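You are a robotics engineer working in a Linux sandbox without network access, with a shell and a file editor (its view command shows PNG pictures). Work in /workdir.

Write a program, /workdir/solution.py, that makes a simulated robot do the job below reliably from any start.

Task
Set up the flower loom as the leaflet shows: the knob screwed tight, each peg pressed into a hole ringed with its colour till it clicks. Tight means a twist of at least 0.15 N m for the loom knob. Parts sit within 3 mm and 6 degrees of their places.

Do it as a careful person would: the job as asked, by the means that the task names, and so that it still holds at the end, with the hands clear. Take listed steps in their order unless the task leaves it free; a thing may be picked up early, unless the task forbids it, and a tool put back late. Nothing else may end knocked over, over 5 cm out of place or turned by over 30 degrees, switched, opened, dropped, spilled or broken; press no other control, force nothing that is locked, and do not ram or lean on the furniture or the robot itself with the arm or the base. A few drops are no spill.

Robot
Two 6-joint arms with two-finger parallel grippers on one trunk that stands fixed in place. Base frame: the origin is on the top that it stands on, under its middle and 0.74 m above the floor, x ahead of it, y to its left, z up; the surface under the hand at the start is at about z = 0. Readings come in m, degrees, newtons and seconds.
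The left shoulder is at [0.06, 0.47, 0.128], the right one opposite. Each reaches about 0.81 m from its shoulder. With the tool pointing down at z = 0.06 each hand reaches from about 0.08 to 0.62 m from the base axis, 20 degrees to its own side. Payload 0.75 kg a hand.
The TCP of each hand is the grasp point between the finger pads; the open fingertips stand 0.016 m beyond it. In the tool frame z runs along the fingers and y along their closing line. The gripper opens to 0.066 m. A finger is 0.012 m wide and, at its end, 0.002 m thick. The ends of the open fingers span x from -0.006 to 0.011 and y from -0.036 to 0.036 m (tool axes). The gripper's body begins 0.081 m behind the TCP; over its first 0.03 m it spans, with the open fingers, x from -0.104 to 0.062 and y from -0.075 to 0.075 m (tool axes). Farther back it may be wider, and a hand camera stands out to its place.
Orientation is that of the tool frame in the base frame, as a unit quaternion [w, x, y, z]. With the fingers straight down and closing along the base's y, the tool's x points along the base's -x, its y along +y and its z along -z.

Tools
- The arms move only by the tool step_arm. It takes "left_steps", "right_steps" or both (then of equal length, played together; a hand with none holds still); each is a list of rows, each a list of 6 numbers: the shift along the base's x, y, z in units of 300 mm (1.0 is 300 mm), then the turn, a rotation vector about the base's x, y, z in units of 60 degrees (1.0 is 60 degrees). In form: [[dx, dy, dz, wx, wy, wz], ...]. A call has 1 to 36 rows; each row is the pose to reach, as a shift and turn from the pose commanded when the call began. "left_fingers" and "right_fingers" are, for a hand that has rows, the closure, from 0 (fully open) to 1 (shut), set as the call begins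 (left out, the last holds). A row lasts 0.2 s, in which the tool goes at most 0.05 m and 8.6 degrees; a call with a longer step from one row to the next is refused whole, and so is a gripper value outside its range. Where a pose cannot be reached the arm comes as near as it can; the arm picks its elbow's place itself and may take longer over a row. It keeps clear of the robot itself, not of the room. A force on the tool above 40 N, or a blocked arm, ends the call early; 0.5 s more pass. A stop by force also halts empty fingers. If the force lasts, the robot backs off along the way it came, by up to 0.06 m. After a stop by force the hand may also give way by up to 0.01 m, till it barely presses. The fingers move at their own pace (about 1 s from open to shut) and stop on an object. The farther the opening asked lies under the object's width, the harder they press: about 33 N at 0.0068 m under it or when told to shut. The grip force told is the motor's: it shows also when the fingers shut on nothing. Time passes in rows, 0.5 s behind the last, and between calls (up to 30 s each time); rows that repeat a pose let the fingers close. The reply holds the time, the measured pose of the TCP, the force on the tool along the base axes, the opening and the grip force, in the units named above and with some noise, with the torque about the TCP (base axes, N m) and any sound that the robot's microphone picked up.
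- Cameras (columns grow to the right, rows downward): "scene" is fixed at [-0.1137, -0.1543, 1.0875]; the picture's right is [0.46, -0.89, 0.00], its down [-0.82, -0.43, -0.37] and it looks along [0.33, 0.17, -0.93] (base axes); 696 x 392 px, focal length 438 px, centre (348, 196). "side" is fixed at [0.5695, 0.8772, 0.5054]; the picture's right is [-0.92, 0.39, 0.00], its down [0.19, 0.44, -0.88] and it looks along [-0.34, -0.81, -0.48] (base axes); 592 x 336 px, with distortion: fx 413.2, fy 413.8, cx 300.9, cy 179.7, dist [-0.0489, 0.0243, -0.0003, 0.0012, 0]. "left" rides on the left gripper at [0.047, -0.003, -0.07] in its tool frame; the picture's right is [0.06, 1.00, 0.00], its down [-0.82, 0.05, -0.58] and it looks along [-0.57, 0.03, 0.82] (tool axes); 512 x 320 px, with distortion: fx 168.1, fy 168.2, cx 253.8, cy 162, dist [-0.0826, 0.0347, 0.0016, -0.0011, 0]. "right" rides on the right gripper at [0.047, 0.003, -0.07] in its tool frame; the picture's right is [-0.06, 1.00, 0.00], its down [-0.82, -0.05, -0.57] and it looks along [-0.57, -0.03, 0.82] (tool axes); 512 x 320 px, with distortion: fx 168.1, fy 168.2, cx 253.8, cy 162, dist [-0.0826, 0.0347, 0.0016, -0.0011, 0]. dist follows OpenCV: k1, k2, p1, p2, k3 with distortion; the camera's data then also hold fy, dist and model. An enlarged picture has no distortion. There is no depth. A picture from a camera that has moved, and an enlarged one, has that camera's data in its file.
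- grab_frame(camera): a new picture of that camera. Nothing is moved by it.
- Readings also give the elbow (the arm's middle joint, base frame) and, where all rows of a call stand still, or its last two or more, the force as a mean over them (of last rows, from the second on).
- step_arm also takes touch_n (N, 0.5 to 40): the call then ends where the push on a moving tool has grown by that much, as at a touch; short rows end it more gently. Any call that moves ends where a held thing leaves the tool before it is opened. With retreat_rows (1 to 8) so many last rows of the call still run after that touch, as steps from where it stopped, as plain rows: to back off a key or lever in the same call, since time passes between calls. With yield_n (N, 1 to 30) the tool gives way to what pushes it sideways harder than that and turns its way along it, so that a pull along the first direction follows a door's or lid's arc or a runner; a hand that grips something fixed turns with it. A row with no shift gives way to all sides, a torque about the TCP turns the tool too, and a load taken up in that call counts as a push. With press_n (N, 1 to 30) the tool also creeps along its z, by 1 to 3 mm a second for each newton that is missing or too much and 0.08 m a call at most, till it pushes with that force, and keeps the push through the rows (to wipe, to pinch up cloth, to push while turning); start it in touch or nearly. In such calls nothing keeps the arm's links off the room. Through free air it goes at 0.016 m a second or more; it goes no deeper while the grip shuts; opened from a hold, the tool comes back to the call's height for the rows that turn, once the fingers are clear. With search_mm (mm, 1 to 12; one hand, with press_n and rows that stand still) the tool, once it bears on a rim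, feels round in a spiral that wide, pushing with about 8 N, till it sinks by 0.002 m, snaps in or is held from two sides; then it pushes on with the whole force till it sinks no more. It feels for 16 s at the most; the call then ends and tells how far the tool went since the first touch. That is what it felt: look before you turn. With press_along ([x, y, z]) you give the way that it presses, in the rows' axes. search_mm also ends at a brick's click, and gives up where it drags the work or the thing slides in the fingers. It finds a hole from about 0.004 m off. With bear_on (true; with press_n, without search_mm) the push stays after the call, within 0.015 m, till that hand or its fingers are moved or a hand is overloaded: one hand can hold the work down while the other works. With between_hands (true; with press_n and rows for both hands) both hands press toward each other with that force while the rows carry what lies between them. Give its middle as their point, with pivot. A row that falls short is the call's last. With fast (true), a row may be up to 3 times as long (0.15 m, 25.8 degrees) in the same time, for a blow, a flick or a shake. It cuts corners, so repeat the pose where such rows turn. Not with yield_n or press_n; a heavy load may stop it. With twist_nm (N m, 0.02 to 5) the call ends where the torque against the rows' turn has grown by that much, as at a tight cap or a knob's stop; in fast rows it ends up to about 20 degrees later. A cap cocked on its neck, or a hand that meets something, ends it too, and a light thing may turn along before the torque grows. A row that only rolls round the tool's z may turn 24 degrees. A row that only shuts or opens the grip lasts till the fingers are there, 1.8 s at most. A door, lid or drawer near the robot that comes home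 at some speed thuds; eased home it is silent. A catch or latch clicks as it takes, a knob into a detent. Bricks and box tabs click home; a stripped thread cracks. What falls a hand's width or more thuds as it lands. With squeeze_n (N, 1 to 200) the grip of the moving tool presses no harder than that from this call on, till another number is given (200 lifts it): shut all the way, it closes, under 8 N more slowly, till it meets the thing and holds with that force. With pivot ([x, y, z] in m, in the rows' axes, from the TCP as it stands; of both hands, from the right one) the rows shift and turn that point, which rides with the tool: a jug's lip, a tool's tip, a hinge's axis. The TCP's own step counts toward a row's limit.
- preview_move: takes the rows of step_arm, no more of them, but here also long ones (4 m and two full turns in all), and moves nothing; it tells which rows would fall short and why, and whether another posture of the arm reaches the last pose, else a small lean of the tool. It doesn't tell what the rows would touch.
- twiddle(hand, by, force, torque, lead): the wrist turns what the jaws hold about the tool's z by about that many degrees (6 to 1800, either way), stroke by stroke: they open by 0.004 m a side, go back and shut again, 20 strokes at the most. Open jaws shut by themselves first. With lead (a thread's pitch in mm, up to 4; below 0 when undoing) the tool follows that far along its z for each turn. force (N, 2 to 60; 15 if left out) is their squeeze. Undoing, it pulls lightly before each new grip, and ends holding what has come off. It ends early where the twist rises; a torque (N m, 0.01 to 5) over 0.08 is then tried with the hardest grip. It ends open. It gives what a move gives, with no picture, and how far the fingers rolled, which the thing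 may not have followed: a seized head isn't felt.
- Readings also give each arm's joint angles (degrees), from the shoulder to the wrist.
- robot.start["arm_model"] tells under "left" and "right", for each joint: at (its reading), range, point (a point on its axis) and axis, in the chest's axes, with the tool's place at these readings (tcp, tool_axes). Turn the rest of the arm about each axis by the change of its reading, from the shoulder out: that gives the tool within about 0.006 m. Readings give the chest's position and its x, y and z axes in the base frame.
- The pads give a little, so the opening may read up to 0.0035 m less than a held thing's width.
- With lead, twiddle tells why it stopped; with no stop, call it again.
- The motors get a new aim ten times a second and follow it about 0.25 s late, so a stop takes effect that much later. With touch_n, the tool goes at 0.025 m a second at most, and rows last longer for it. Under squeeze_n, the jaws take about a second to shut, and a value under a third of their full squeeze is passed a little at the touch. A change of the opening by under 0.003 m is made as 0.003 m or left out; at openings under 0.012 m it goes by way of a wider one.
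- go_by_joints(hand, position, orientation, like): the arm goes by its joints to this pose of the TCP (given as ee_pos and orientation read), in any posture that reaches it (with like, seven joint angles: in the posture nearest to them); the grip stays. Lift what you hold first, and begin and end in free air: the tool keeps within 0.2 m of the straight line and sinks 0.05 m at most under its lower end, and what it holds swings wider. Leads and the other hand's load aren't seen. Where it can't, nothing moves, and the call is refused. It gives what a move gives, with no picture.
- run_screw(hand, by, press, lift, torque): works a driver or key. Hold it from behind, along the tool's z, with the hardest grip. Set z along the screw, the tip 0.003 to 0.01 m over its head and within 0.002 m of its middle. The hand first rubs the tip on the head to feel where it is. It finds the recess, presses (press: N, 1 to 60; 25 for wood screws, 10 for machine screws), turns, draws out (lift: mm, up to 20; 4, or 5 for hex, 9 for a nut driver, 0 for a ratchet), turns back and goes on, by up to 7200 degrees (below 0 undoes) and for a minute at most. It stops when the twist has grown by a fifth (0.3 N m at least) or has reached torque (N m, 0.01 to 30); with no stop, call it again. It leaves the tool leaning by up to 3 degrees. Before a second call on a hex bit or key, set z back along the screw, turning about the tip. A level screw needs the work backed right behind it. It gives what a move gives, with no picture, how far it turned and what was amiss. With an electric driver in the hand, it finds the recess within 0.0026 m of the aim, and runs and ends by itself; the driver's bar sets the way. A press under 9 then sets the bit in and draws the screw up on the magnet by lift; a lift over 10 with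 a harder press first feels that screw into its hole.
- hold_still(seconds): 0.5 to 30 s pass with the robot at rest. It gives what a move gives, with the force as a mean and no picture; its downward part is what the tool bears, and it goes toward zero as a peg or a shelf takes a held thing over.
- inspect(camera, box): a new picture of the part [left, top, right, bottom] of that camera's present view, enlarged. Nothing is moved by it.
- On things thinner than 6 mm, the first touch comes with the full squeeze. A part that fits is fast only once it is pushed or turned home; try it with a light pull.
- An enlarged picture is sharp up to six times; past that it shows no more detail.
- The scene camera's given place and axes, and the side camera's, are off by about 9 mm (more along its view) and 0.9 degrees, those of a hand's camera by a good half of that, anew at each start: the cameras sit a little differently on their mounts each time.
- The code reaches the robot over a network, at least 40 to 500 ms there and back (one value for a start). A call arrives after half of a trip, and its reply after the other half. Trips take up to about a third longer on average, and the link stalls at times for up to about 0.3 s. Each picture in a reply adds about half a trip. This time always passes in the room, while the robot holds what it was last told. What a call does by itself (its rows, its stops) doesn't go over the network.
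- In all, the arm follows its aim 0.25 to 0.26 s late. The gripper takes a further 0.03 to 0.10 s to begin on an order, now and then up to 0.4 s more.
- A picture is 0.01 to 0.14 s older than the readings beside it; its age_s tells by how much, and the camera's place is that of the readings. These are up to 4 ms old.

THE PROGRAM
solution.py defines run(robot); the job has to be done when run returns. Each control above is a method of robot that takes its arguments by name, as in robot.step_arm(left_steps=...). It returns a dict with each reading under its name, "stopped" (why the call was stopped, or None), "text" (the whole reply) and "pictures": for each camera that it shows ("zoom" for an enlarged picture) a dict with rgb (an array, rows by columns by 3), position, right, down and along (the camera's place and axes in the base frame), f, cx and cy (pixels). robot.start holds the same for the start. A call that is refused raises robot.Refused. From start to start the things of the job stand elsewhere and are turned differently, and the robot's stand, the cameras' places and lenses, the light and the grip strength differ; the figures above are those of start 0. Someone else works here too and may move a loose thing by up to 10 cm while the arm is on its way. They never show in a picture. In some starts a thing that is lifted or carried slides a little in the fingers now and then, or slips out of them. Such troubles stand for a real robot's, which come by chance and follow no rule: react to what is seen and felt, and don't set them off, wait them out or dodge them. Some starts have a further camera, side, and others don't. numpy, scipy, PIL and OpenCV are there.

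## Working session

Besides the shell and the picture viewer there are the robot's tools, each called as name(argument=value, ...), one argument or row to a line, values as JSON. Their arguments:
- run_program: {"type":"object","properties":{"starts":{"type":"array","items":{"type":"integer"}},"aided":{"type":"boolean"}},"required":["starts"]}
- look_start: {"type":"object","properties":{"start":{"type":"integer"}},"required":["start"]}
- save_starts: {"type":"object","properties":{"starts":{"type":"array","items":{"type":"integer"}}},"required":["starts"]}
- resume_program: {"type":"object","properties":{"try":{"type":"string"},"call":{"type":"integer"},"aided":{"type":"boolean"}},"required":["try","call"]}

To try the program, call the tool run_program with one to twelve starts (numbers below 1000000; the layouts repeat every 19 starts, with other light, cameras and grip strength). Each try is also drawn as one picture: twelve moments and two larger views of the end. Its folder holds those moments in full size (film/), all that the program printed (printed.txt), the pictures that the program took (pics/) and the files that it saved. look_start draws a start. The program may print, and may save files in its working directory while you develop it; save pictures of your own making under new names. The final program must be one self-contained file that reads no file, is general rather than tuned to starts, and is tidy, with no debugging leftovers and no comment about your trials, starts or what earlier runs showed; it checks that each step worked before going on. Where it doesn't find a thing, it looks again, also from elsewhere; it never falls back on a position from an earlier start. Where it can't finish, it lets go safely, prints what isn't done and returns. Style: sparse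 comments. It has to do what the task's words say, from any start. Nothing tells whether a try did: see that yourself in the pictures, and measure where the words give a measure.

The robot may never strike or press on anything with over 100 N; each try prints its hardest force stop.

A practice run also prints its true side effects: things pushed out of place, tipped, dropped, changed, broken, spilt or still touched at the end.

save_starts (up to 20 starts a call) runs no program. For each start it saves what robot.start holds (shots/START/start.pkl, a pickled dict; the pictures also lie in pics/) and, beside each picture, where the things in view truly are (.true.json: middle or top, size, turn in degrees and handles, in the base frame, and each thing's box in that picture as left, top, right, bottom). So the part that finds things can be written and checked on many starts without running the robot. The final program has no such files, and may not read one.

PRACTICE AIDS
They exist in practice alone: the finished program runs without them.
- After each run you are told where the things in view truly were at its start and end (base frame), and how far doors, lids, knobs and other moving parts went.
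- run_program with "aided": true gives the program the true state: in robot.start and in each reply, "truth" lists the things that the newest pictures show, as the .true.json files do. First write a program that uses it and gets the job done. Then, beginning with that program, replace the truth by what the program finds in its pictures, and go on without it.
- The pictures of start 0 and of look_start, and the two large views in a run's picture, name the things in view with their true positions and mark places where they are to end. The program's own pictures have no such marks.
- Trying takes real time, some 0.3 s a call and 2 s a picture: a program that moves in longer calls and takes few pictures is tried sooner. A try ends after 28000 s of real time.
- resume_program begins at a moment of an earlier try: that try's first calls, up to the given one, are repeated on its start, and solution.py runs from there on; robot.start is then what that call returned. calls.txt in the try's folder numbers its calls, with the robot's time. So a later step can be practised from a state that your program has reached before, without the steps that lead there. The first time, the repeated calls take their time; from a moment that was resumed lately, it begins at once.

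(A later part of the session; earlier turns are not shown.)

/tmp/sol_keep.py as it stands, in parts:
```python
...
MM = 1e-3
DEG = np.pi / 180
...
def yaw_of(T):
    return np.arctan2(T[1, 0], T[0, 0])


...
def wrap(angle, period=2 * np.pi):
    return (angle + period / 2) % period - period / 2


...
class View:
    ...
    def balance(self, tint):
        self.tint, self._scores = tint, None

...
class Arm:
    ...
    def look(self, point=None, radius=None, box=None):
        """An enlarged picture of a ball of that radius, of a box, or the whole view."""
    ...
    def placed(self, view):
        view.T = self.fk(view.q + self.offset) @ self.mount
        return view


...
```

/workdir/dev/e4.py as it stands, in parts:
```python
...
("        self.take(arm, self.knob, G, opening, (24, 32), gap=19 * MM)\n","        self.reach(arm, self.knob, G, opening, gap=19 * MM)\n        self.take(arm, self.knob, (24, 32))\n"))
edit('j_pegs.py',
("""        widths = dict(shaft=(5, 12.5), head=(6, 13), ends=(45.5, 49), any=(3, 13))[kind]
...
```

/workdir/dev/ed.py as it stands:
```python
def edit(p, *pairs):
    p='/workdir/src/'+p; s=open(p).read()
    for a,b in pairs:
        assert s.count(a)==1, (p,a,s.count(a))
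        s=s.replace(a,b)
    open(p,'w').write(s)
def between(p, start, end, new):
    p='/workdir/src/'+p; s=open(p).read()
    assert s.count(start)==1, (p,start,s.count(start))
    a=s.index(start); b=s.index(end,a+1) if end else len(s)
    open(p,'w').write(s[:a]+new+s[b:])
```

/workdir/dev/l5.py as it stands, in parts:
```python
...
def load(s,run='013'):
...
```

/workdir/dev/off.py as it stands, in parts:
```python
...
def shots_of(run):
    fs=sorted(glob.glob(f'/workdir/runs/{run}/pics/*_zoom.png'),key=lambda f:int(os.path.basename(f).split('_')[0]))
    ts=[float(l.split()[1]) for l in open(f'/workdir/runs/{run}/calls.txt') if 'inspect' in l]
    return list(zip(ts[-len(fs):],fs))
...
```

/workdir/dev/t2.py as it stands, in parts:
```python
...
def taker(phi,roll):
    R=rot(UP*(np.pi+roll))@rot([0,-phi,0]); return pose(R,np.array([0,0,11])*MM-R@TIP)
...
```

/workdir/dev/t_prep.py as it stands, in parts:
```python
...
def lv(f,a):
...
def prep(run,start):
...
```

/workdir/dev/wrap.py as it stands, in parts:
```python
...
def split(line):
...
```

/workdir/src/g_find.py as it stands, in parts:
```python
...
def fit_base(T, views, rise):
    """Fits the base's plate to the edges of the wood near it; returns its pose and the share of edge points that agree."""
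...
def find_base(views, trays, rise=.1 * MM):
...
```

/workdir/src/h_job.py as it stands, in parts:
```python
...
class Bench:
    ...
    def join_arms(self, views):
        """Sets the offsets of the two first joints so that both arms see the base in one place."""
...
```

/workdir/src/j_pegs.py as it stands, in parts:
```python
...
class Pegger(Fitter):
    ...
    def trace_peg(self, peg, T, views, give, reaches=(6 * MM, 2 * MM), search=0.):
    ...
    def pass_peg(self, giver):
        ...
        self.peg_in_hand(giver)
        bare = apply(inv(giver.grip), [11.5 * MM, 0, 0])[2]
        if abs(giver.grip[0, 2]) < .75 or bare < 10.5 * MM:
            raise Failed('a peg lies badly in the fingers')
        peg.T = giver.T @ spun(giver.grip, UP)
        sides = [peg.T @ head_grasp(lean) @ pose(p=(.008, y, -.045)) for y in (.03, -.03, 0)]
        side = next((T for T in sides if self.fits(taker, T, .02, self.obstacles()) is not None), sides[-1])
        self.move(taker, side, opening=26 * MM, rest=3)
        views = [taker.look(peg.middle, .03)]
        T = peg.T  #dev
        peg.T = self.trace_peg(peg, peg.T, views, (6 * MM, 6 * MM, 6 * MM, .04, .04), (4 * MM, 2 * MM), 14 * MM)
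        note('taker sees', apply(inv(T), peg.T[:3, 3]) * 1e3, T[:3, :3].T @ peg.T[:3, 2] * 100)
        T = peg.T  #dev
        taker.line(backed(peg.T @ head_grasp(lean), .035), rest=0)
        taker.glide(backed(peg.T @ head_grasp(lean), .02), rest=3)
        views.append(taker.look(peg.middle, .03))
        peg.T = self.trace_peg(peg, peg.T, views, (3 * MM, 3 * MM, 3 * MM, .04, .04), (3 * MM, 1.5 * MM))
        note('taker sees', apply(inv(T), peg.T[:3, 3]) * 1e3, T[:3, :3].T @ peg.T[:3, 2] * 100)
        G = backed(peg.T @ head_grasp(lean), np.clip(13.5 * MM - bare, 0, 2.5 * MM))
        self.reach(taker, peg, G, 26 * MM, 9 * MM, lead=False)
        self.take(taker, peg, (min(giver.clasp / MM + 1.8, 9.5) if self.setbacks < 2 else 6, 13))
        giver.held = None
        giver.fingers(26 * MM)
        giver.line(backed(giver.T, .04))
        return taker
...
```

```bash
cd /workdir/dev && python3 - <<'E'
from ed import *
edit('j_pegs.py',
("""        views = [taker.look(peg.middle, .03)]
        T = peg.T  #dev
        peg.T = self.trace_peg(peg, peg.T, views, (6 * MM, 6 * MM, 6 * MM, .04, .04), (4 * MM, 2 * MM), 14 * MM)
""","""        T = peg.T  #dev
        try:
            views = [taker.look(peg.middle, .03)]
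            peg.T = self.trace_peg(peg, peg.T, views, (6 * MM, 6 * MM, 6 * MM, .04, .04), (4 * MM, 2 * MM), 14 * MM)
        except Failed:
            views = [taker.look(peg.middle, .055)]
            peg.T = self.trace_peg(peg, peg.T, views, (.012, .012, .012, .04, .04), (6 * MM, 2 * MM), 32 * MM)
"""))
E
cd /workdir; cat build.sh final.sh; ./build.sh dbg; cat > dev/t_base2.py <<'E'
from t_prep import *
import io,contextlib
for r in sorted(glob.glob('/workdir/runs/059_*')+glob.glob('/workdir/runs/06[012]_*'))[int(sys.argv[1])::2]:
    run=r.split('/')[-1]; n=run.split('start')[1]
    start=pickle.load(open(f'/workdir/shots/{n}/start.pkl','rb'))
    with contextlib.redirect_stdout(io.StringIO()):
        J,views,S,tips=prep(run,start); views=J.join_arms(views)
    own=[[v for v in views if v.arm is arm] for arm in J.arms]
    trays=[T for T in map(find_tray, own, (1, -1)) if T is not None]
    base=find_base(views,trays); a=J.arms[0]
    V=[a.placed(lv(f,a)) for t,f in shots_of(run)[52:54]]
    for v in V: v.balance(a.tint)
    d=lambda a,b: np.r_[(a-b)[:3,3]*1e3,wrap(yaw_of(a)-yaw_of(b),np.pi/2)/DEG].round(1)
    L,ag=fit_base(base,V,MM); t=time.time(); G=find_base(V,trays,MM); t=time.time()-t
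    print(run,'local',d(L,base),round(ag,2),'global',None if G is None else d(G,L),round(t,1),flush=True)
E
cd dev; (timeout 560 python3 t_base2.py 0 > /tmp/b0.txt 2>&1 &); timeout 560 python3 t_base2.py 1 > /tmp/b1.txt 2>&1; sleep 5; cat /tmp/b0.txt /tmp/b1.txt
```

```text
#!/bin/bash
# build.sh [dev files...]
cd /workdir; cat src/*.py > solution.py
for f in "$@"; do cat dev/$f.py >> solution.py; done
python3 -c "import ast;ast.parse(open('solution.py').read())"; wc -l solution.py
#!/bin/bash
# final.sh : build solution.py without the development lines
cd /workdir; cat src/*.py | grep -v '^ *\(note\|explain\)(' | grep -v '#dev$' > solution.py
python3 -c "import ast;ast.parse(open('solution.py').read())"; python3 -m pyflakes solution.py 2>/dev/null; wc -l solution.py; grep -n 'note(\|checkpoint\|explain(\|debug' solution.py; md5sum solution.py
2485 solution.py
059_start78 local [-0.5  2.4 -2.4  0.9] 0.95 global [ 0.  0.  0. -0.] 0.8
059_start80 local [-1.5 -0.3 -0.5  0.7] 0.95 global [0. 0. 0. 0.] 1.0
059_start82 local [ 1.1 -0.5 -5.2 -0. ] 0.95 global [-0. -0. -0.  0.] 0.6
060_start85 local [ 0.8  0.6 -4.2 -0.3] 0.95 global [ 0.  0.  0. -0.] 0.7
060_start87 local [-0.7  2.5  2.5  0.1] 0.95 global [-0. -0. -0.  0.] 0.6
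060_start89 local [-0.9 -0.4 -1.4  0.6] 0.95 global [ 0. -0.  0.  0.] 0.6
061_start103 local [0.2 0.9 0.2 0.4] 0.95 global [ 0. -0.  0.  0.] 0.5
061_start91 local [ 0.1  0.4 -0.8 -0.1] 0.95 global [-0. -0. -0.  0.] 0.6
061_start93 local [-0.2  0.3 -0.6  0.3] 0.95 global [-0.  0.  0.  0.] 0.7
062_start115 local [ 0.3  0.1 -2.4  0. ] 0.95 global [-0.  0. -0. -0.] 0.6
062_start424242 local [0.3 1.6 0.5 0.5] 0.95 global [-0. -0.  0.  0.] 0.7
059_start79 local [ 0.   0.5 -1.5  0. ] 0.95 global [-0.  0. -0.  0.] 0.5
059_start81 local [ 0.6  0.9 -2.7  0.3] 0.95 global [-0.  0. -0.  0.] 0.8
059_start96 local [ 0.5  0.6 -3.6  0.2] 0.95 global [-0. -0. -0. -0.] 0.5
060_start86 local [1.1 1.9 0.6 0.6] 0.94 global [ 0.  0. -0.  0.] 0.6
060_start88 local [ 0.8 -0.3 -3.5 -0.2] 0.95 global [0. 0. 0. 0.] 0.7
060_start90 local [-1.7  0.8 -1.6 -0.4] 0.95 global [-0.  0.  0.  0.] 0.5
061_start83 local [-0.1 -0.1 -2.   0.4] 0.95 global [-0. -0.  0. -0.] 0.6
061_start92 local [-0.3 -0.5 -0.8  0.6] 0.93 global [ 0.  0. -0. -0.] 0.5
061_start94 local [ 1.4  0.2 -2.3  0.1] 0.95 global [0. 0. 0. 0.] 0.7
062_start1234 local [0. 0. 0. 0.] 0.0 global None 0.5
062_start50021 local [-0.3  0.2 -1.   0.3] 0.95 global [ 0. -0.  0. -0.] 0.5
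062_start95 local [ 0.3 -2.2 -2.6  0.3] 0.91 global [-0.  0.  0. -0.] 0.5
```

```bash
cd /workdir && ls runs/062_start50021 | head; sed -n 706,720p runs/062_start50021/calls.txt | cut -c1-420; grep -n "def reach" -A48 src/i_steps.py; grep -n "def take\b" -A30 src/i_steps.py
```

```text
calls.txt
film
film.png
pics
printed.txt
solution.py
706 1558.0 s inspect
707 1563.4 s step_arm
708 1563.7 s inspect
709 1565.4 s step_arm
710 1567.3 s step_arm
711 1570.0 s step_arm
712 1571.5 s step_arm
713 1572.7 s step_arm
714 1574.2 s step_arm
715 1576.5 s step_arm
716 1578.8 s step_arm
717 1579.9 s go_by_joints
718 1582.8 s step_arm
719 1586.4 s step_arm
720 1589.0 s step_arm
11:    def reach(self, arm, thing, G, opening, gap=16 * MM, across=1.3 * MM, lead=True):
12-        """Goes down from above to the grasp G."""
13-        if lead:
14-            arm.glide(backed(G, gap + 10 * MM), .08, opening=opening)
15-        arm.line_up(backed(G, gap), G[:3, 2], across)
16-        arm.creep(G)
17-        if 1.2 * MM < abs(arm.miss(G)[2]) < 3.5 * MM and arm.miss(G)[2] * arm.stiffness() > -6:
18-            arm.creep(backed(G, np.clip(arm.miss(G)[2], -2.5 * MM, 2.5 * MM)))
19-        if arm.miss(G)[2] < -1.5 * MM:
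20-            arm.line(backed(G, -arm.miss(G)[2]), .04)
21-        before = arm.miss(G)  #dev
22-        if dist(arm.miss(G) * [1, 1, .75], 0) > 4.5 * MM:
23-            note('take blocked', before * 1e3)
24-            raise Failed(f'the fingers did not get to the {thing.part.name}')
25-        note('reach', before * 1e3)
26-
27-    def take(self, arm, thing, widths, squeeze=200):
28-        arm.fingers(0, squeeze_n=squeeze)
29-        note('take', thing.part.name, 'width', arm.width * 1e3)
30-        if not widths[0] * MM < arm.width < widths[1] * MM:
31-            raise Failed(f'the fingers missed the {thing.part.name}')
32-        arm.held, arm.grip, arm.clasp = thing, inv(arm.T) @ thing.T, arm.width
33-        if thing.part in (PEG, KNOB):
34-            arm.grip[1, 3] -= thing.part.middle(arm.grip)[1]
35-
36-    def check_hold(self, arm):
37-        if arm.width < arm.clasp / 2:
38-            thing, arm.held = arm.held, None
39-            if thing.part is PEG:
40-                thing.T = PEG.at(PEG.middle(arm.T @ arm.grip) * [1, 1, 0] + UP * 10 * MM, [1, 0, 0])
41-            raise (Failed if thing.part is PEG else Lost)(f'the {thing.part.name} slipped out of the {arm.name} hand')
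42-
43-    def release(self, arm, opening, rise=.04):
44-        thing, arm.held, T = arm.held, None, arm.T
45-        thing.T = T @ arm.grip
46-        arm.relax(arm.q, 1.5)
47-        arm.fingers(opening)
48-        note('  released', apply(inv(T) @ arm.T, TIP) * 1e3 - TIP * 1e3, arm.heard)
49-        arm.line(backed(T, rise))
50-
51-    def free_spots(self, arm):
52-        """Places on the table or a tray with nothing near them, the nearest first."""
53-        patch = np.vstack([polar(r, np.arange(12) * np.pi / 6, 3 * MM) for r in (8 * MM, 20 * MM, 32 * MM, 42 * MM)])
54-        blocks = self.obstacles()
55-        spots = np.array(list(itertools.product(np.arange(.06, .5, .02), np.arange(.1, .46, .02) * arm.side, (0, 6 * MM))))
56-        for spot in sorted(spots, key=lambda spot: dist(spot, arm.T[:3, 3])):
57-            gaps = np.min([block.gaps(spot + patch) for block in blocks], 0)
58-            if .24 < dist(spot[:2], arm.shoulder[:2]) < .5 and gaps.min() > 0 and gaps.max() < 6 * MM:
59-                yield spot
--
343:    def reach_for_knob(self, arm, yaw):
344-        """Brings the open fingers round the knob on the stud."""
345-        self.move(arm, backed(self.knob_grasp(yaw), .045), opening=40 * MM, rest=3)
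346-        view = arm.look(self.wheels[DISC].middle, DISC.radius + .02)
347-        self.follow_loom(view)
348-        if KNOB.overlap(self.knob.T, [(view, knob_mask(view, self.knob.middle))]) < .4:
349-            self.mounted.remove(self.knob)
350-            raise Lost('the knob is not on the stud')
351-        arm.glide(backed(self.knob_grasp(yaw), .032))
352-        arm.line_up(backed(self.knob_grasp(yaw), .022), -UP, MM)
353-        arm.glide(self.knob_grasp(yaw))
354-
355-    def close_on_knob(self, arm, yaw, squeeze):
356-        self.follow_loom(arm.look(self.wheels[DISC].middle, DISC.radius + .02), .8)
357-        for _ in range(2):
358-            if dist(arm.miss(self.knob_grasp(yaw)) * [1, .7, .6], 0) > 1.3 * MM:
359-                arm.glide(self.knob_grasp(yaw))
360-        arm.relax(arm.goal, 3.5 if self.strokes < 4 else 1.5)
361-        arm.fingers(0, squeeze_n=squeeze)
362-        note('  shut', apply(arm.T - self.knob_grasp(yaw), TIP) * 1e3, arm.force)
363-        if arm.width < 20 * MM:
364-            raise Stopped('the fingers missed the knob')
365-
366-    def tighten_knob(self):
367-        """Runs the knob down with a grip so light that it slips before the loom turns, and tries now and then to tighten it."""
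368-        arm, stroke = self.by_reach(self.knob.middle)[0], 240 * DEG
369-        yaw = np.arctan2(*(self.knob.middle - arm.shoulder)[1::-1]) + stroke / 2
370-        self.reach_for_knob(arm, yaw)
371-        for _ in range(24):
372-            self.strokes += 1
373-            try:
374-                self.close_on_knob(arm, yaw, np.clip(self.strokes / 3, 4.5, 8))
375-                if self.strokes > 10 and self.strokes % 2:
376-                    self.tight = self.wrench(arm) > .22
377-                else:
378-                    arm.roll(stroke)
379-                    note('stroke', self.strokes, arm.width * 1e3, (apply(arm.T - self.knob_grasp(yaw), TIP)) * 1e3, arm.twist)
380-                arm.fingers(40 * MM, squeeze_n=200)
381-            except Stopped:
382-                arm.fingers(40 * MM, squeeze_n=200)
383-                arm.line(shifted(arm.T, UP * .04))
384-                self.reach_for_knob(arm, yaw)
385-                continue
386-            if self.tight:
387-                arm.line(shifted(arm.T, UP * .04))
388-                self.knob.T = self.knob_seat(KNOB_TIGHT)
389-                return self.study_loom(arm)
390-            arm.roll(difference(self.knob_grasp(yaw), arm.fk(arm.goal))[3:] @ -UP % -(2 * np.pi))
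391-        raise Failed('the knob does not get tight')
27:    def take(self, arm, thing, widths, squeeze=200):
28-        arm.fingers(0, squeeze_n=squeeze)
29-        note('take', thing.part.name, 'width', arm.width * 1e3)
30-        if not widths[0] * MM < arm.width < widths[1] * MM:
31-            raise Failed(f'the fingers missed the {thing.part.name}')
32-        arm.held, arm.grip, arm.clasp = thing, inv(arm.T) @ thing.T, arm.width
33-        if thing.part in (PEG, KNOB):
34-            arm.grip[1, 3] -= thing.part.middle(arm.grip)[1]
35-
36-    def check_hold(self, arm):
37-        if arm.width < arm.clasp / 2:
38-            thing, arm.held = arm.held, None
39-            if thing.part is PEG:
40-                thing.T = PEG.at(PEG.middle(arm.T @ arm.grip) * [1, 1, 0] + UP * 10 * MM, [1, 0, 0])
41-            raise (Failed if thing.part is PEG else Lost)(f'the {thing.part.name} slipped out of the {arm.name} hand')
42-
43-    def release(self, arm, opening, rise=.04):
44-        thing, arm.held, T = arm.held, None, arm.T
45-        thing.T = T @ arm.grip
46-        arm.relax(arm.q, 1.5)
47-        arm.fingers(opening)
48-        note('  released', apply(inv(T) @ arm.T, TIP) * 1e3 - TIP * 1e3, arm.heard)
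49-        arm.line(backed(T, rise))
50-
51-    def free_spots(self, arm):
52-        """Places on the table or a tray with nothing near them, the nearest first."""
53-        patch = np.vstack([polar(r, np.arange(12) * np.pi / 6, 3 * MM) for r in (8 * MM, 20 * MM, 32 * MM, 42 * MM)])
54-        blocks = self.obstacles()
55-        spots = np.array(list(itertools.product(np.arange(.06, .5, .02), np.arange(.1, .46, .02) * arm.side, (0, 6 * MM))))
56-        for spot in sorted(spots, key=lambda spot: dist(spot, arm.T[:3, 3])):
57-            gaps = np.min([block.gaps(spot + patch) for block in blocks], 0)
```

```bash
cd /workdir && ./final.sh && cp solution.py dev/final_v2.py && awk 'length>128' solution.py | wc -l; diff dev/final_v1.py solution.py
```

```text
2362 solution.py
1130:    def explain(batches, near, least):
1144:    doubted = [T for T in known if not explain([[T, PEG.at(PEG.middle(T), -T[:3, 2])]], left, .8)]
1163:        if not explain(batches + [peg_guesses(view, px, z) for z in levels[1:]], near, .4):
6d3ab76ae0bdc899089efadf21910787  solution.py
0
1072c1072
< def fit_base(T, views, rise=.1 * MM):
---
> def fit_base(T, views, rise):
1088c1088
< def find_base(views, trays):
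---
> def find_base(views, trays, rise=.1 * MM):
1100c1100
<     T, agree = fit_base(best[1], views)
---
>     T, agree = fit_base(best[1], views, rise)
1429c1429
<         raise Failed('the ring and the disc were not seen well enough')
---
>         raise Failed('the base, the ring and the disc were not seen well enough')
1434,1435c1434,1436
<         base = find_base(views, [T for T in map(find_tray, own, (1, -1)) if T is not None])
<         if base is None:
---
>         trays = [T for T in map(find_tray, own, (1, -1)) if T is not None]
>         seen = [find_base(part, trays, MM) for part in own]
>         if any(T is None for T in seen):
1437d1437
<         seen = [fit_base(base, part, MM)[0] for part in own]
1440c1440
<         gap = difference(*seen)[[0, 1, 5]] * [1, 1, PLATE]
---
>         gap = np.r_[difference(*seen)[:2], PLATE * wrap(difference(*seen)[5], np.pi / 2)]
1605,1606c1605,1606
<             base, agree = fit_base(self.base, views, MM)
<             if agree < .6:
---
>             base = find_base(views, self.trays, MM)
>             if base is None or dist(base[:3, 3], self.base[:3, 3]) > .035:
2112,2113c2112,2117
<         views = [taker.look(peg.middle, .03)]
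<         peg.T = self.trace_peg(peg, peg.T, views, (6 * MM, 6 * MM, 6 * MM, .04, .04), (4 * MM, 2 * MM), 14 * MM)
---
>         try:
>             views = [taker.look(peg.middle, .03)]
>             peg.T = self.trace_peg(peg, peg.T, views, (6 * MM, 6 * MM, 6 * MM, .04, .04), (4 * MM, 2 * MM), 14 * MM)
>         except Failed:
>             views = [taker.look(peg.middle, .055)]
>             peg.T = self.trace_peg(peg, peg.T, views, (.012, .012, .012, .04, .04), (6 * MM, 2 * MM), 32 * MM)
```

run_program(
  starts=[424242,105,124,97,98,99],
)

```text
start 424242: the program ran to its end; ended at 1804 s after 954 calls; force stops 0; side effects: none; picture: runs/066_start424242/film.png
truly, at the start (base frame, m): loom base middle [0.351, -0.011, 0.035], turned -28.0 degrees; loom ring middle [0.498, 0.354, 0.013], turned -147.0 degrees; loom disc middle [0.403, -0.249, 0.021], turned 97.0 degrees; loom knob middle [0.455, -0.387, 0.016], turned 9.0 degrees; loom peg middle [0.184, -0.254, 0.006], turned 124.0 degrees; loom peg middle [0.316, 0.216, 0.012], turned -68.0 degrees; loom peg middle [0.096, 0.219, 0.006], turned 35.0 degrees; loom peg middle [0.229, -0.462, 0.006], turned -75.0 degrees; loom peg middle [0.341, 0.361, 0.012], turned -37.0 degrees; loom peg middle [0.346, -0.373, 0.012], turned -75.0 degrees; loom peg middle [0.49, -0.342, 0.012], turned 167.0 degrees; loom peg middle [0.357, 0.326, 0.012], turned -9.0 degrees; loom peg middle [0.144, 0.23, 0.006], turned 93.0 degrees; loom peg middle [0.308, -0.31, 0.012], turned 156.0 degrees; loom peg middle [0.215, 0.38, 0.006], turned -108.0 degrees; loom peg middle [0.063, -0.243, 0.006], turned 31.0 degrees
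truly, at the end (base frame, m): loom base middle [0.349, -0.015, 0.035], turned -29.0 degrees; loom ring middle [0.35, -0.015, 0.035], turned 151.0 degrees; loom disc middle [0.349, -0.015, 0.043], turned 151.0 degrees; loom knob middle [0.349, -0.015, 0.068], turned 51.0 degrees; loom peg middle [0.386, 0.05, 0.055], turned -62.0 degrees; loom peg middle [0.278, -0.036, 0.055], turned 51.0 degrees; loom peg middle [0.415, -0.052, 0.055], turned 39.0 degrees; loom peg middle [0.422, 0.005, 0.055], turned -156.0 degrees; loom peg middle [0.313, -0.081, 0.055], turned 66.0 degrees; loom peg middle [0.329, 0.057, 0.055], turned -71.0 degrees; loom peg middle [0.284, 0.021, 0.055], turned -76.0 degrees; loom peg middle [0.37, -0.087, 0.055], turned 87.0 degrees; loom peg middle [0.344, -0.058, 0.055], turned 74.0 degrees; loom peg middle [0.323, 0.018, 0.055], turned -76.0 degrees; loom peg middle [0.307, -0.01, 0.055], turned -39.0 degrees; loom peg middle [0.383, 0.011, 0.055], turned -45.0 degrees
The loom is set up.

start 105: the program ran to its end; ended at 1822 s after 944 calls; force stops 0; side effects: none; picture: runs/066_start105/film.png
truly, at the start (base frame, m): loom base middle [0.351, -0.011, 0.035], turned -28.0 degrees; loom ring middle [0.498, 0.354, 0.013], turned -147.0 degrees; loom disc middle [0.403, -0.249, 0.021], turned 97.0 degrees; loom knob middle [0.455, -0.387, 0.016], turned 9.0 degrees; loom peg middle [0.184, -0.254, 0.006], turned 124.0 degrees; loom peg middle [0.316, 0.216, 0.012], turned -68.0 degrees; loom peg middle [0.096, 0.219, 0.006], turned 35.0 degrees; loom peg middle [0.229, -0.462, 0.006], turned -75.0 degrees; loom peg middle [0.341, 0.361, 0.012], turned -37.0 degrees; loom peg middle [0.346, -0.373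, 0.012], turned -75.0 degrees; loom peg middle [0.49, -0.342, 0.012], turned 167.0 degrees; loom peg middle [0.357, 0.326, 0.012], turned -9.0 degrees; loom peg middle [0.144, 0.23, 0.006], turned 93.0 degrees; loom peg middle [0.308, -0.31, 0.012], turned 156.0 degrees; loom peg middle [0.215, 0.38, 0.006], turned -108.0 degrees; loom peg middle [0.063, -0.243, 0.006], turned 31.0 degrees
truly, at the end (base frame, m): loom base middle [0.35, -0.013, 0.035], turned -28.0 degrees; loom ring middle [0.349, -0.013, 0.035], turned 152.0 degrees; loom disc middle [0.35, -0.013, 0.043], turned 151.0 degrees; loom knob middle [0.35, -0.013, 0.068], turned 48.0 degrees; loom peg middle [0.385, 0.053, 0.055], turned -52.0 degrees; loom peg middle [0.278, -0.035, 0.055], turned 12.0 degrees; loom peg middle [0.416, -0.048, 0.055], turned 41.0 degrees; loom peg middle [0.421, 0.009, 0.055], turned -157.0 degrees; loom peg middle [0.314, -0.079, 0.055], turned 67.0 degrees; loom peg middle [0.328, 0.059, 0.055], turned -68.0 degrees; loom peg middle [0.283, 0.022, 0.055], turned -79.0 degrees; loom peg middle [0.371, -0.085, 0.055], turned 18.0 degrees; loom peg middle [0.345, -0.056, 0.055], turned 67.0 degrees; loom peg middle [0.323, 0.02, 0.055], turned -82.0 degrees; loom peg middle [0.307, -0.009, 0.055], turned 7.0 degrees; loom peg middle [0.383, 0.014, 0.055], turned -46.0 degrees
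The loom is set up.

start 124: the program ran to its end; ended at 2003 s after 978 calls; force stops 0; side effects: none; picture: runs/066_start124/film.png
truly, at the start (base frame, m): loom base middle [0.351, -0.011, 0.035], turned -28.0 degrees; loom ring middle [0.498, 0.354, 0.013], turned -147.0 degrees; loom disc middle [0.403, -0.249, 0.021], turned 97.0 degrees; loom knob middle [0.455, -0.387, 0.016], turned 9.0 degrees; loom peg middle [0.184, -0.254, 0.006], turned 124.0 degrees; loom peg middle [0.316, 0.216, 0.012], turned -68.0 degrees; loom peg middle [0.096, 0.219, 0.006], turned 35.0 degrees; loom peg middle [0.229, -0.462, 0.006], turned -75.0 degrees; loom peg middle [0.341, 0.361, 0.012], turned -37.0 degrees; loom peg middle [0.346, -0.373, 0.012], turned -75.0 degrees; loom peg middle [0.49, -0.342, 0.012], turned 167.0 degrees; loom peg middle [0.357, 0.326, 0.012], turned -9.0 degrees; loom peg middle [0.144, 0.23, 0.006], turned 93.0 degrees; loom peg middle [0.308, -0.31, 0.012], turned 156.0 degrees; loom peg middle [0.215, 0.38, 0.006], turned -108.0 degrees; loom peg middle [0.063, -0.243, 0.006], turned 31.0 degrees
truly, at the end (base frame, m): loom base middle [0.347, -0.017, 0.035], turned -30.0 degrees; loom ring middle [0.347, -0.017, 0.035], turned 150.0 degrees; loom disc middle [0.347, -0.017, 0.043], turned 151.0 degrees; loom knob middle [0.347, -0.017, 0.068], turned 47.0 degrees; loom peg middle [0.384, 0.048, 0.055], turned -56.0 degrees; loom peg middle [0.367, -0.089, 0.055], turned 62.0 degrees; loom peg middle [0.412, -0.054, 0.055], turned 42.0 degrees; loom peg middle [0.419, 0.004, 0.055], turned -176.0 degrees; loom peg middle [0.31, -0.082, 0.055], turned 20.0 degrees; loom peg middle [0.327, 0.055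, 0.055], turned -68.0 degrees; loom peg middle [0.281, 0.02, 0.055], turned -53.0 degrees; loom peg middle [0.274, -0.037, 0.055], turned 93.0 degrees; loom peg middle [0.341, -0.06, 0.055], turned 54.0 degrees; loom peg middle [0.32, 0.016, 0.055], turned -85.0 degrees; loom peg middle [0.304, -0.012, 0.055], turned 49.0 degrees; loom peg middle [0.38, 0.009, 0.055], turned 24.0 degrees
The loom is set up.

start 97: the program ran to its end; ended at 2013 s after 978 calls; force stops 0; side effects: none; picture: runs/066_start97/film.png
truly, at the start (base frame, m): loom base middle [0.314, -0.023, 0.035], turned 109.0 degrees; loom ring middle [0.413, 0.27, 0.013], turned -90.0 degrees; loom disc middle [0.448, -0.255, 0.021], turned 125.0 degrees; loom knob middle [0.337, -0.34, 0.016], turned 47.0 degrees; loom peg middle [0.197, -0.293, 0.006], turned -166.0 degrees; loom peg middle [0.419, 0.41, 0.006], turned -81.0 degrees; loom peg middle [0.211, 0.257, 0.006], turned 177.0 degrees; loom peg middle [0.224, -0.439, 0.011], turned -112.0 degrees; loom peg middle [0.249, 0.213, 0.024], turned -89.0 degrees; loom peg middle [0.351, -0.4, 0.012], turned 48.0 degrees; loom peg middle [0.486, -0.422, 0.012], turned 48.0 degrees; loom peg middle [0.261, 0.254, 0.012], turned -171.0 degrees; loom peg middle [0.119, 0.16, 0.006], turned 90.0 degrees; loom peg middle [0.429, -0.452, 0.01], turned 31.0 degrees; loom peg middle [0.466, 0.157, 0.006], turned -178.0 degrees; loom peg middle [0.141, -0.305, 0.006], turned 106.0 degrees
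truly, at the end (base frame, m): loom base middle [0.304, -0.042, 0.035], turned 107.0 degrees; loom ring middle [0.304, -0.043, 0.035], turned -163.0 degrees; loom disc middle [0.305, -0.042, 0.043], turned -163.0 degrees; loom knob middle [0.304, -0.042, 0.068], turned 70.0 degrees; loom peg middle [0.376, -0.021, 0.055], turned 92.0 degrees; loom peg middle [0.37, -0.079, 0.055], turned -47.0 degrees; loom peg middle [0.326, -0.114, 0.055], turned 69.0 degrees; loom peg middle [0.34, 0.023, 0.055], turned -20.0 degrees; loom peg middle [0.232, -0.064, 0.055], turned 80.0 degrees; loom peg middle [0.238, -0.007, 0.055], turned -58.0 degrees; loom peg middle [0.283, 0.029, 0.055], turned -95.0 degrees; loom peg middle [0.269, -0.109, 0.055], turned 27.0 degrees; loom peg middle [0.271, -0.069, 0.055], turned 57.0 degrees; loom peg middle [0.309, 0.001, 0.055], turned 176.0 degrees; loom peg middle [0.332, -0.075, 0.055], turned 43.0 degrees; loom peg middle [0.262, -0.038, 0.055], turned -76.0 degrees
Could not put on the ring this time: the fingers did not get to the ring.
The loom is set up.

start 98: the program ran to its end; ended at 2006 s after 1078 calls; force stops 0; side effects: none; picture: runs/066_start98/film.png
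truly, at the start (base frame, m): loom base middle [0.213, -0.037, 0.035], turned -7.0 degrees; loom ring middle [0.456, 0.326, 0.013], turned 128.0 degrees; loom disc middle [0.411, -0.275, 0.021], turned 177.0 degrees; loom knob middle [0.296, -0.227, 0.014], turned 179.0 degrees; loom peg middle [0.045, -0.162, 0.006], turned -32.0 degrees; loom peg middle [0.269, 0.213, 0.012], turned -6.0 degrees; loom peg middle [0.079, 0.187, 0.006], turned 91.0 degrees; loom peg middle [0.396, -0.447, 0.01], turned -14.0 degrees; loom peg middle [0.246, 0.376, 0.012], turned -86.0 degrees; loom peg middle [0.415, -0.407, 0.012], turned 154.0 degrees; loom peg middle [0.264, -0.469, 0.006], turned -122.0 degrees; loom peg middle [0.164, 0.377, 0.006], turned -107.0 degrees; loom peg middle [0.124, 0.202, 0.006], turned 121.0 degrees; loom peg middle [0.465, -0.41, 0.01], turned -59.0 degrees; loom peg middle [0.242, 0.215, 0.032], turned -91.0 degrees; loom peg middle [0.069, -0.239, 0.006], turned -149.0 degrees
truly, at the end (base frame, m): loom base middle [0.209, -0.048, 0.035], turned -9.0 degrees; loom ring middle [0.209, -0.048, 0.035], turned 81.0 degrees; loom disc middle [0.209, -0.048, 0.043], turned -99.0 degrees; loom knob middle [0.209, -0.048, 0.068], turned -90.0 degrees; loom peg middle [0.221, 0.026, 0.055], turned -58.0 degrees; loom peg middle [0.149, -0.092, 0.055], turned 64.0 degrees; loom peg middle [0.135, -0.036, 0.055], turned 78.0 degrees; loom peg middle [0.165, 0.013, 0.055], turned -19.0 degrees; loom peg middle [0.198, -0.122, 0.055], turned 67.0 degrees; loom peg middle [0.27, -0.004, 0.055], turned -101.0 degrees; loom peg middle [0.283, -0.06, 0.055], turned -56.0 degrees; loom peg middle [0.253, -0.109, 0.055], turned 30.0 degrees; loom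 peg middle [0.219, -0.09, 0.055], turned 35.0 degrees; loom peg middle [0.173, -0.026, 0.055], turned -65.0 degrees; loom peg middle [0.199, -0.007, 0.055], turned 15.0 degrees; loom peg middle [0.232, -0.012, 0.055], turned -52.0 degrees
Could not put on the knob this time: the knob is not where it was.
The loom is set up.

start 99: the program ran to its end; ended at 2318 s after 1037 calls; force stops 1, the hardest at 40 N; side effects: none; picture: runs/066_start99/film.png
truly, at the start (base frame, m): loom base middle [0.321, -0.025, 0.035], turned -85.0 degrees; loom ring middle [0.366, 0.355, 0.013], turned 68.0 degrees; loom disc middle [0.358, -0.229, 0.021], turned -4.0 degrees; loom knob middle [0.303, -0.452, 0.014], turned 152.0 degrees; loom peg middle [0.129, -0.219, 0.006], turned -129.0 degrees; loom peg middle [0.35, 0.215, 0.012], turned -162.0 degrees; loom peg middle [0.158, 0.28, 0.008], turned 144.0 degrees; loom peg middle [0.191, -0.191, 0.006], turned 114.0 degrees; loom peg middle [0.215, 0.296, 0.012], turned 6.0 degrees; loom peg middle [0.304, -0.372, 0.012], turned 117.0 degrees; loom peg middle [0.263, -0.419, 0.012], turned 38.0 degrees; loom peg middle [0.298, 0.215, 0.012], turned -14.0 degrees; loom peg middle [0.01, 0.249, 0.006], turned 168.0 degrees; loom peg middle [0.237, -0.457, 0.008], turned -133.0 degrees; loom peg middle [0.251, 0.195, 0.01], turned -52.0 degrees; loom peg middle [0.005, -0.302, 0.006], turned 105.0 degrees
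truly, at the end (base frame, m): loom base middle [0.319, -0.027, 0.035], turned -86.0 degrees; loom ring middle [0.319, -0.028, 0.035], turned 4.0 degrees; loom disc middle [0.319, -0.027, 0.043], turned 3.0 degrees; loom knob middle [0.319, -0.027, 0.068], turned -145.0 degrees; loom peg middle [0.393, -0.022, 0.055], turned 0.0 degrees; loom peg middle [0.375, -0.077, 0.055], turned 83.0 degrees; loom peg middle [0.244, -0.033, 0.055], turned 106.0 degrees; loom peg middle [0.368, 0.029, 0.055], turned -110.0 degrees; loom peg middle [0.324, -0.102, 0.055], turned 128.0 degrees; loom peg middle [0.262, 0.022, 0.055], turned -62.0 degrees; loom peg middle [0.313, 0.047, 0.055], turned -112.0 degrees; loom peg middle [0.269, -0.084, 0.055], turned 89.0 degrees; loom peg middle [0.337, -0.066, 0.055], turned 146.0 degrees; loom peg middle [0.333, 0.013, 0.055], turned -60.0 degrees; loom peg middle [0.28, -0.046, 0.055], turned 47.0 degrees; loom peg middle [0.305, -0.068, 0.055], turned -71.0 degrees
Could not press in purple peg 2 this time: the left arm was stopped: stopped in row 1 (left hand): the force on the tool passed its limit at 40 N (the readings are from after the stop); the commanded pose is now the measured one.
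Could not press in purple peg 4 this time: the fingers missed the peg.
The loom is set up.
```

```bash
cd /workdir && md5sum solution.py dev/final_v2.py && cat dev/ends.py && python3 dev/ends.py 066 && ls runs | tail -14
```

```text
6d3ab76ae0bdc899089efadf21910787  solution.py
6d3ab76ae0bdc899089efadf21910787  dev/final_v2.py
import sys,glob
from PIL import Image,ImageDraw
runs=sorted(glob.glob('/workdir/runs/'+sys.argv[1]+'_start*'))
W=Image.new('RGB',(640*3,400*((len(runs)+2)//3)))
for i,r in enumerate(runs):
    f=sorted(glob.glob(r+'/pics/*.png'),key=lambda f:int(f.split('/')[-1].split('_')[0]))[-1]
    im=Image.open(f).convert('RGB').resize((640,400)); ImageDraw.Draw(im).text((5,5),r.split('/')[-1],fill=(255,255,255))
    W.paste(im,((i%3)*640,(i//3)*400))
W.save('/workdir/v/a.png')
061_start94
062_start115
062_start1234
062_start424242
062_start50021
062_start777777
062_start95
063_start424242
066_start105
066_start124
066_start424242
066_start97
066_start98
066_start99
```

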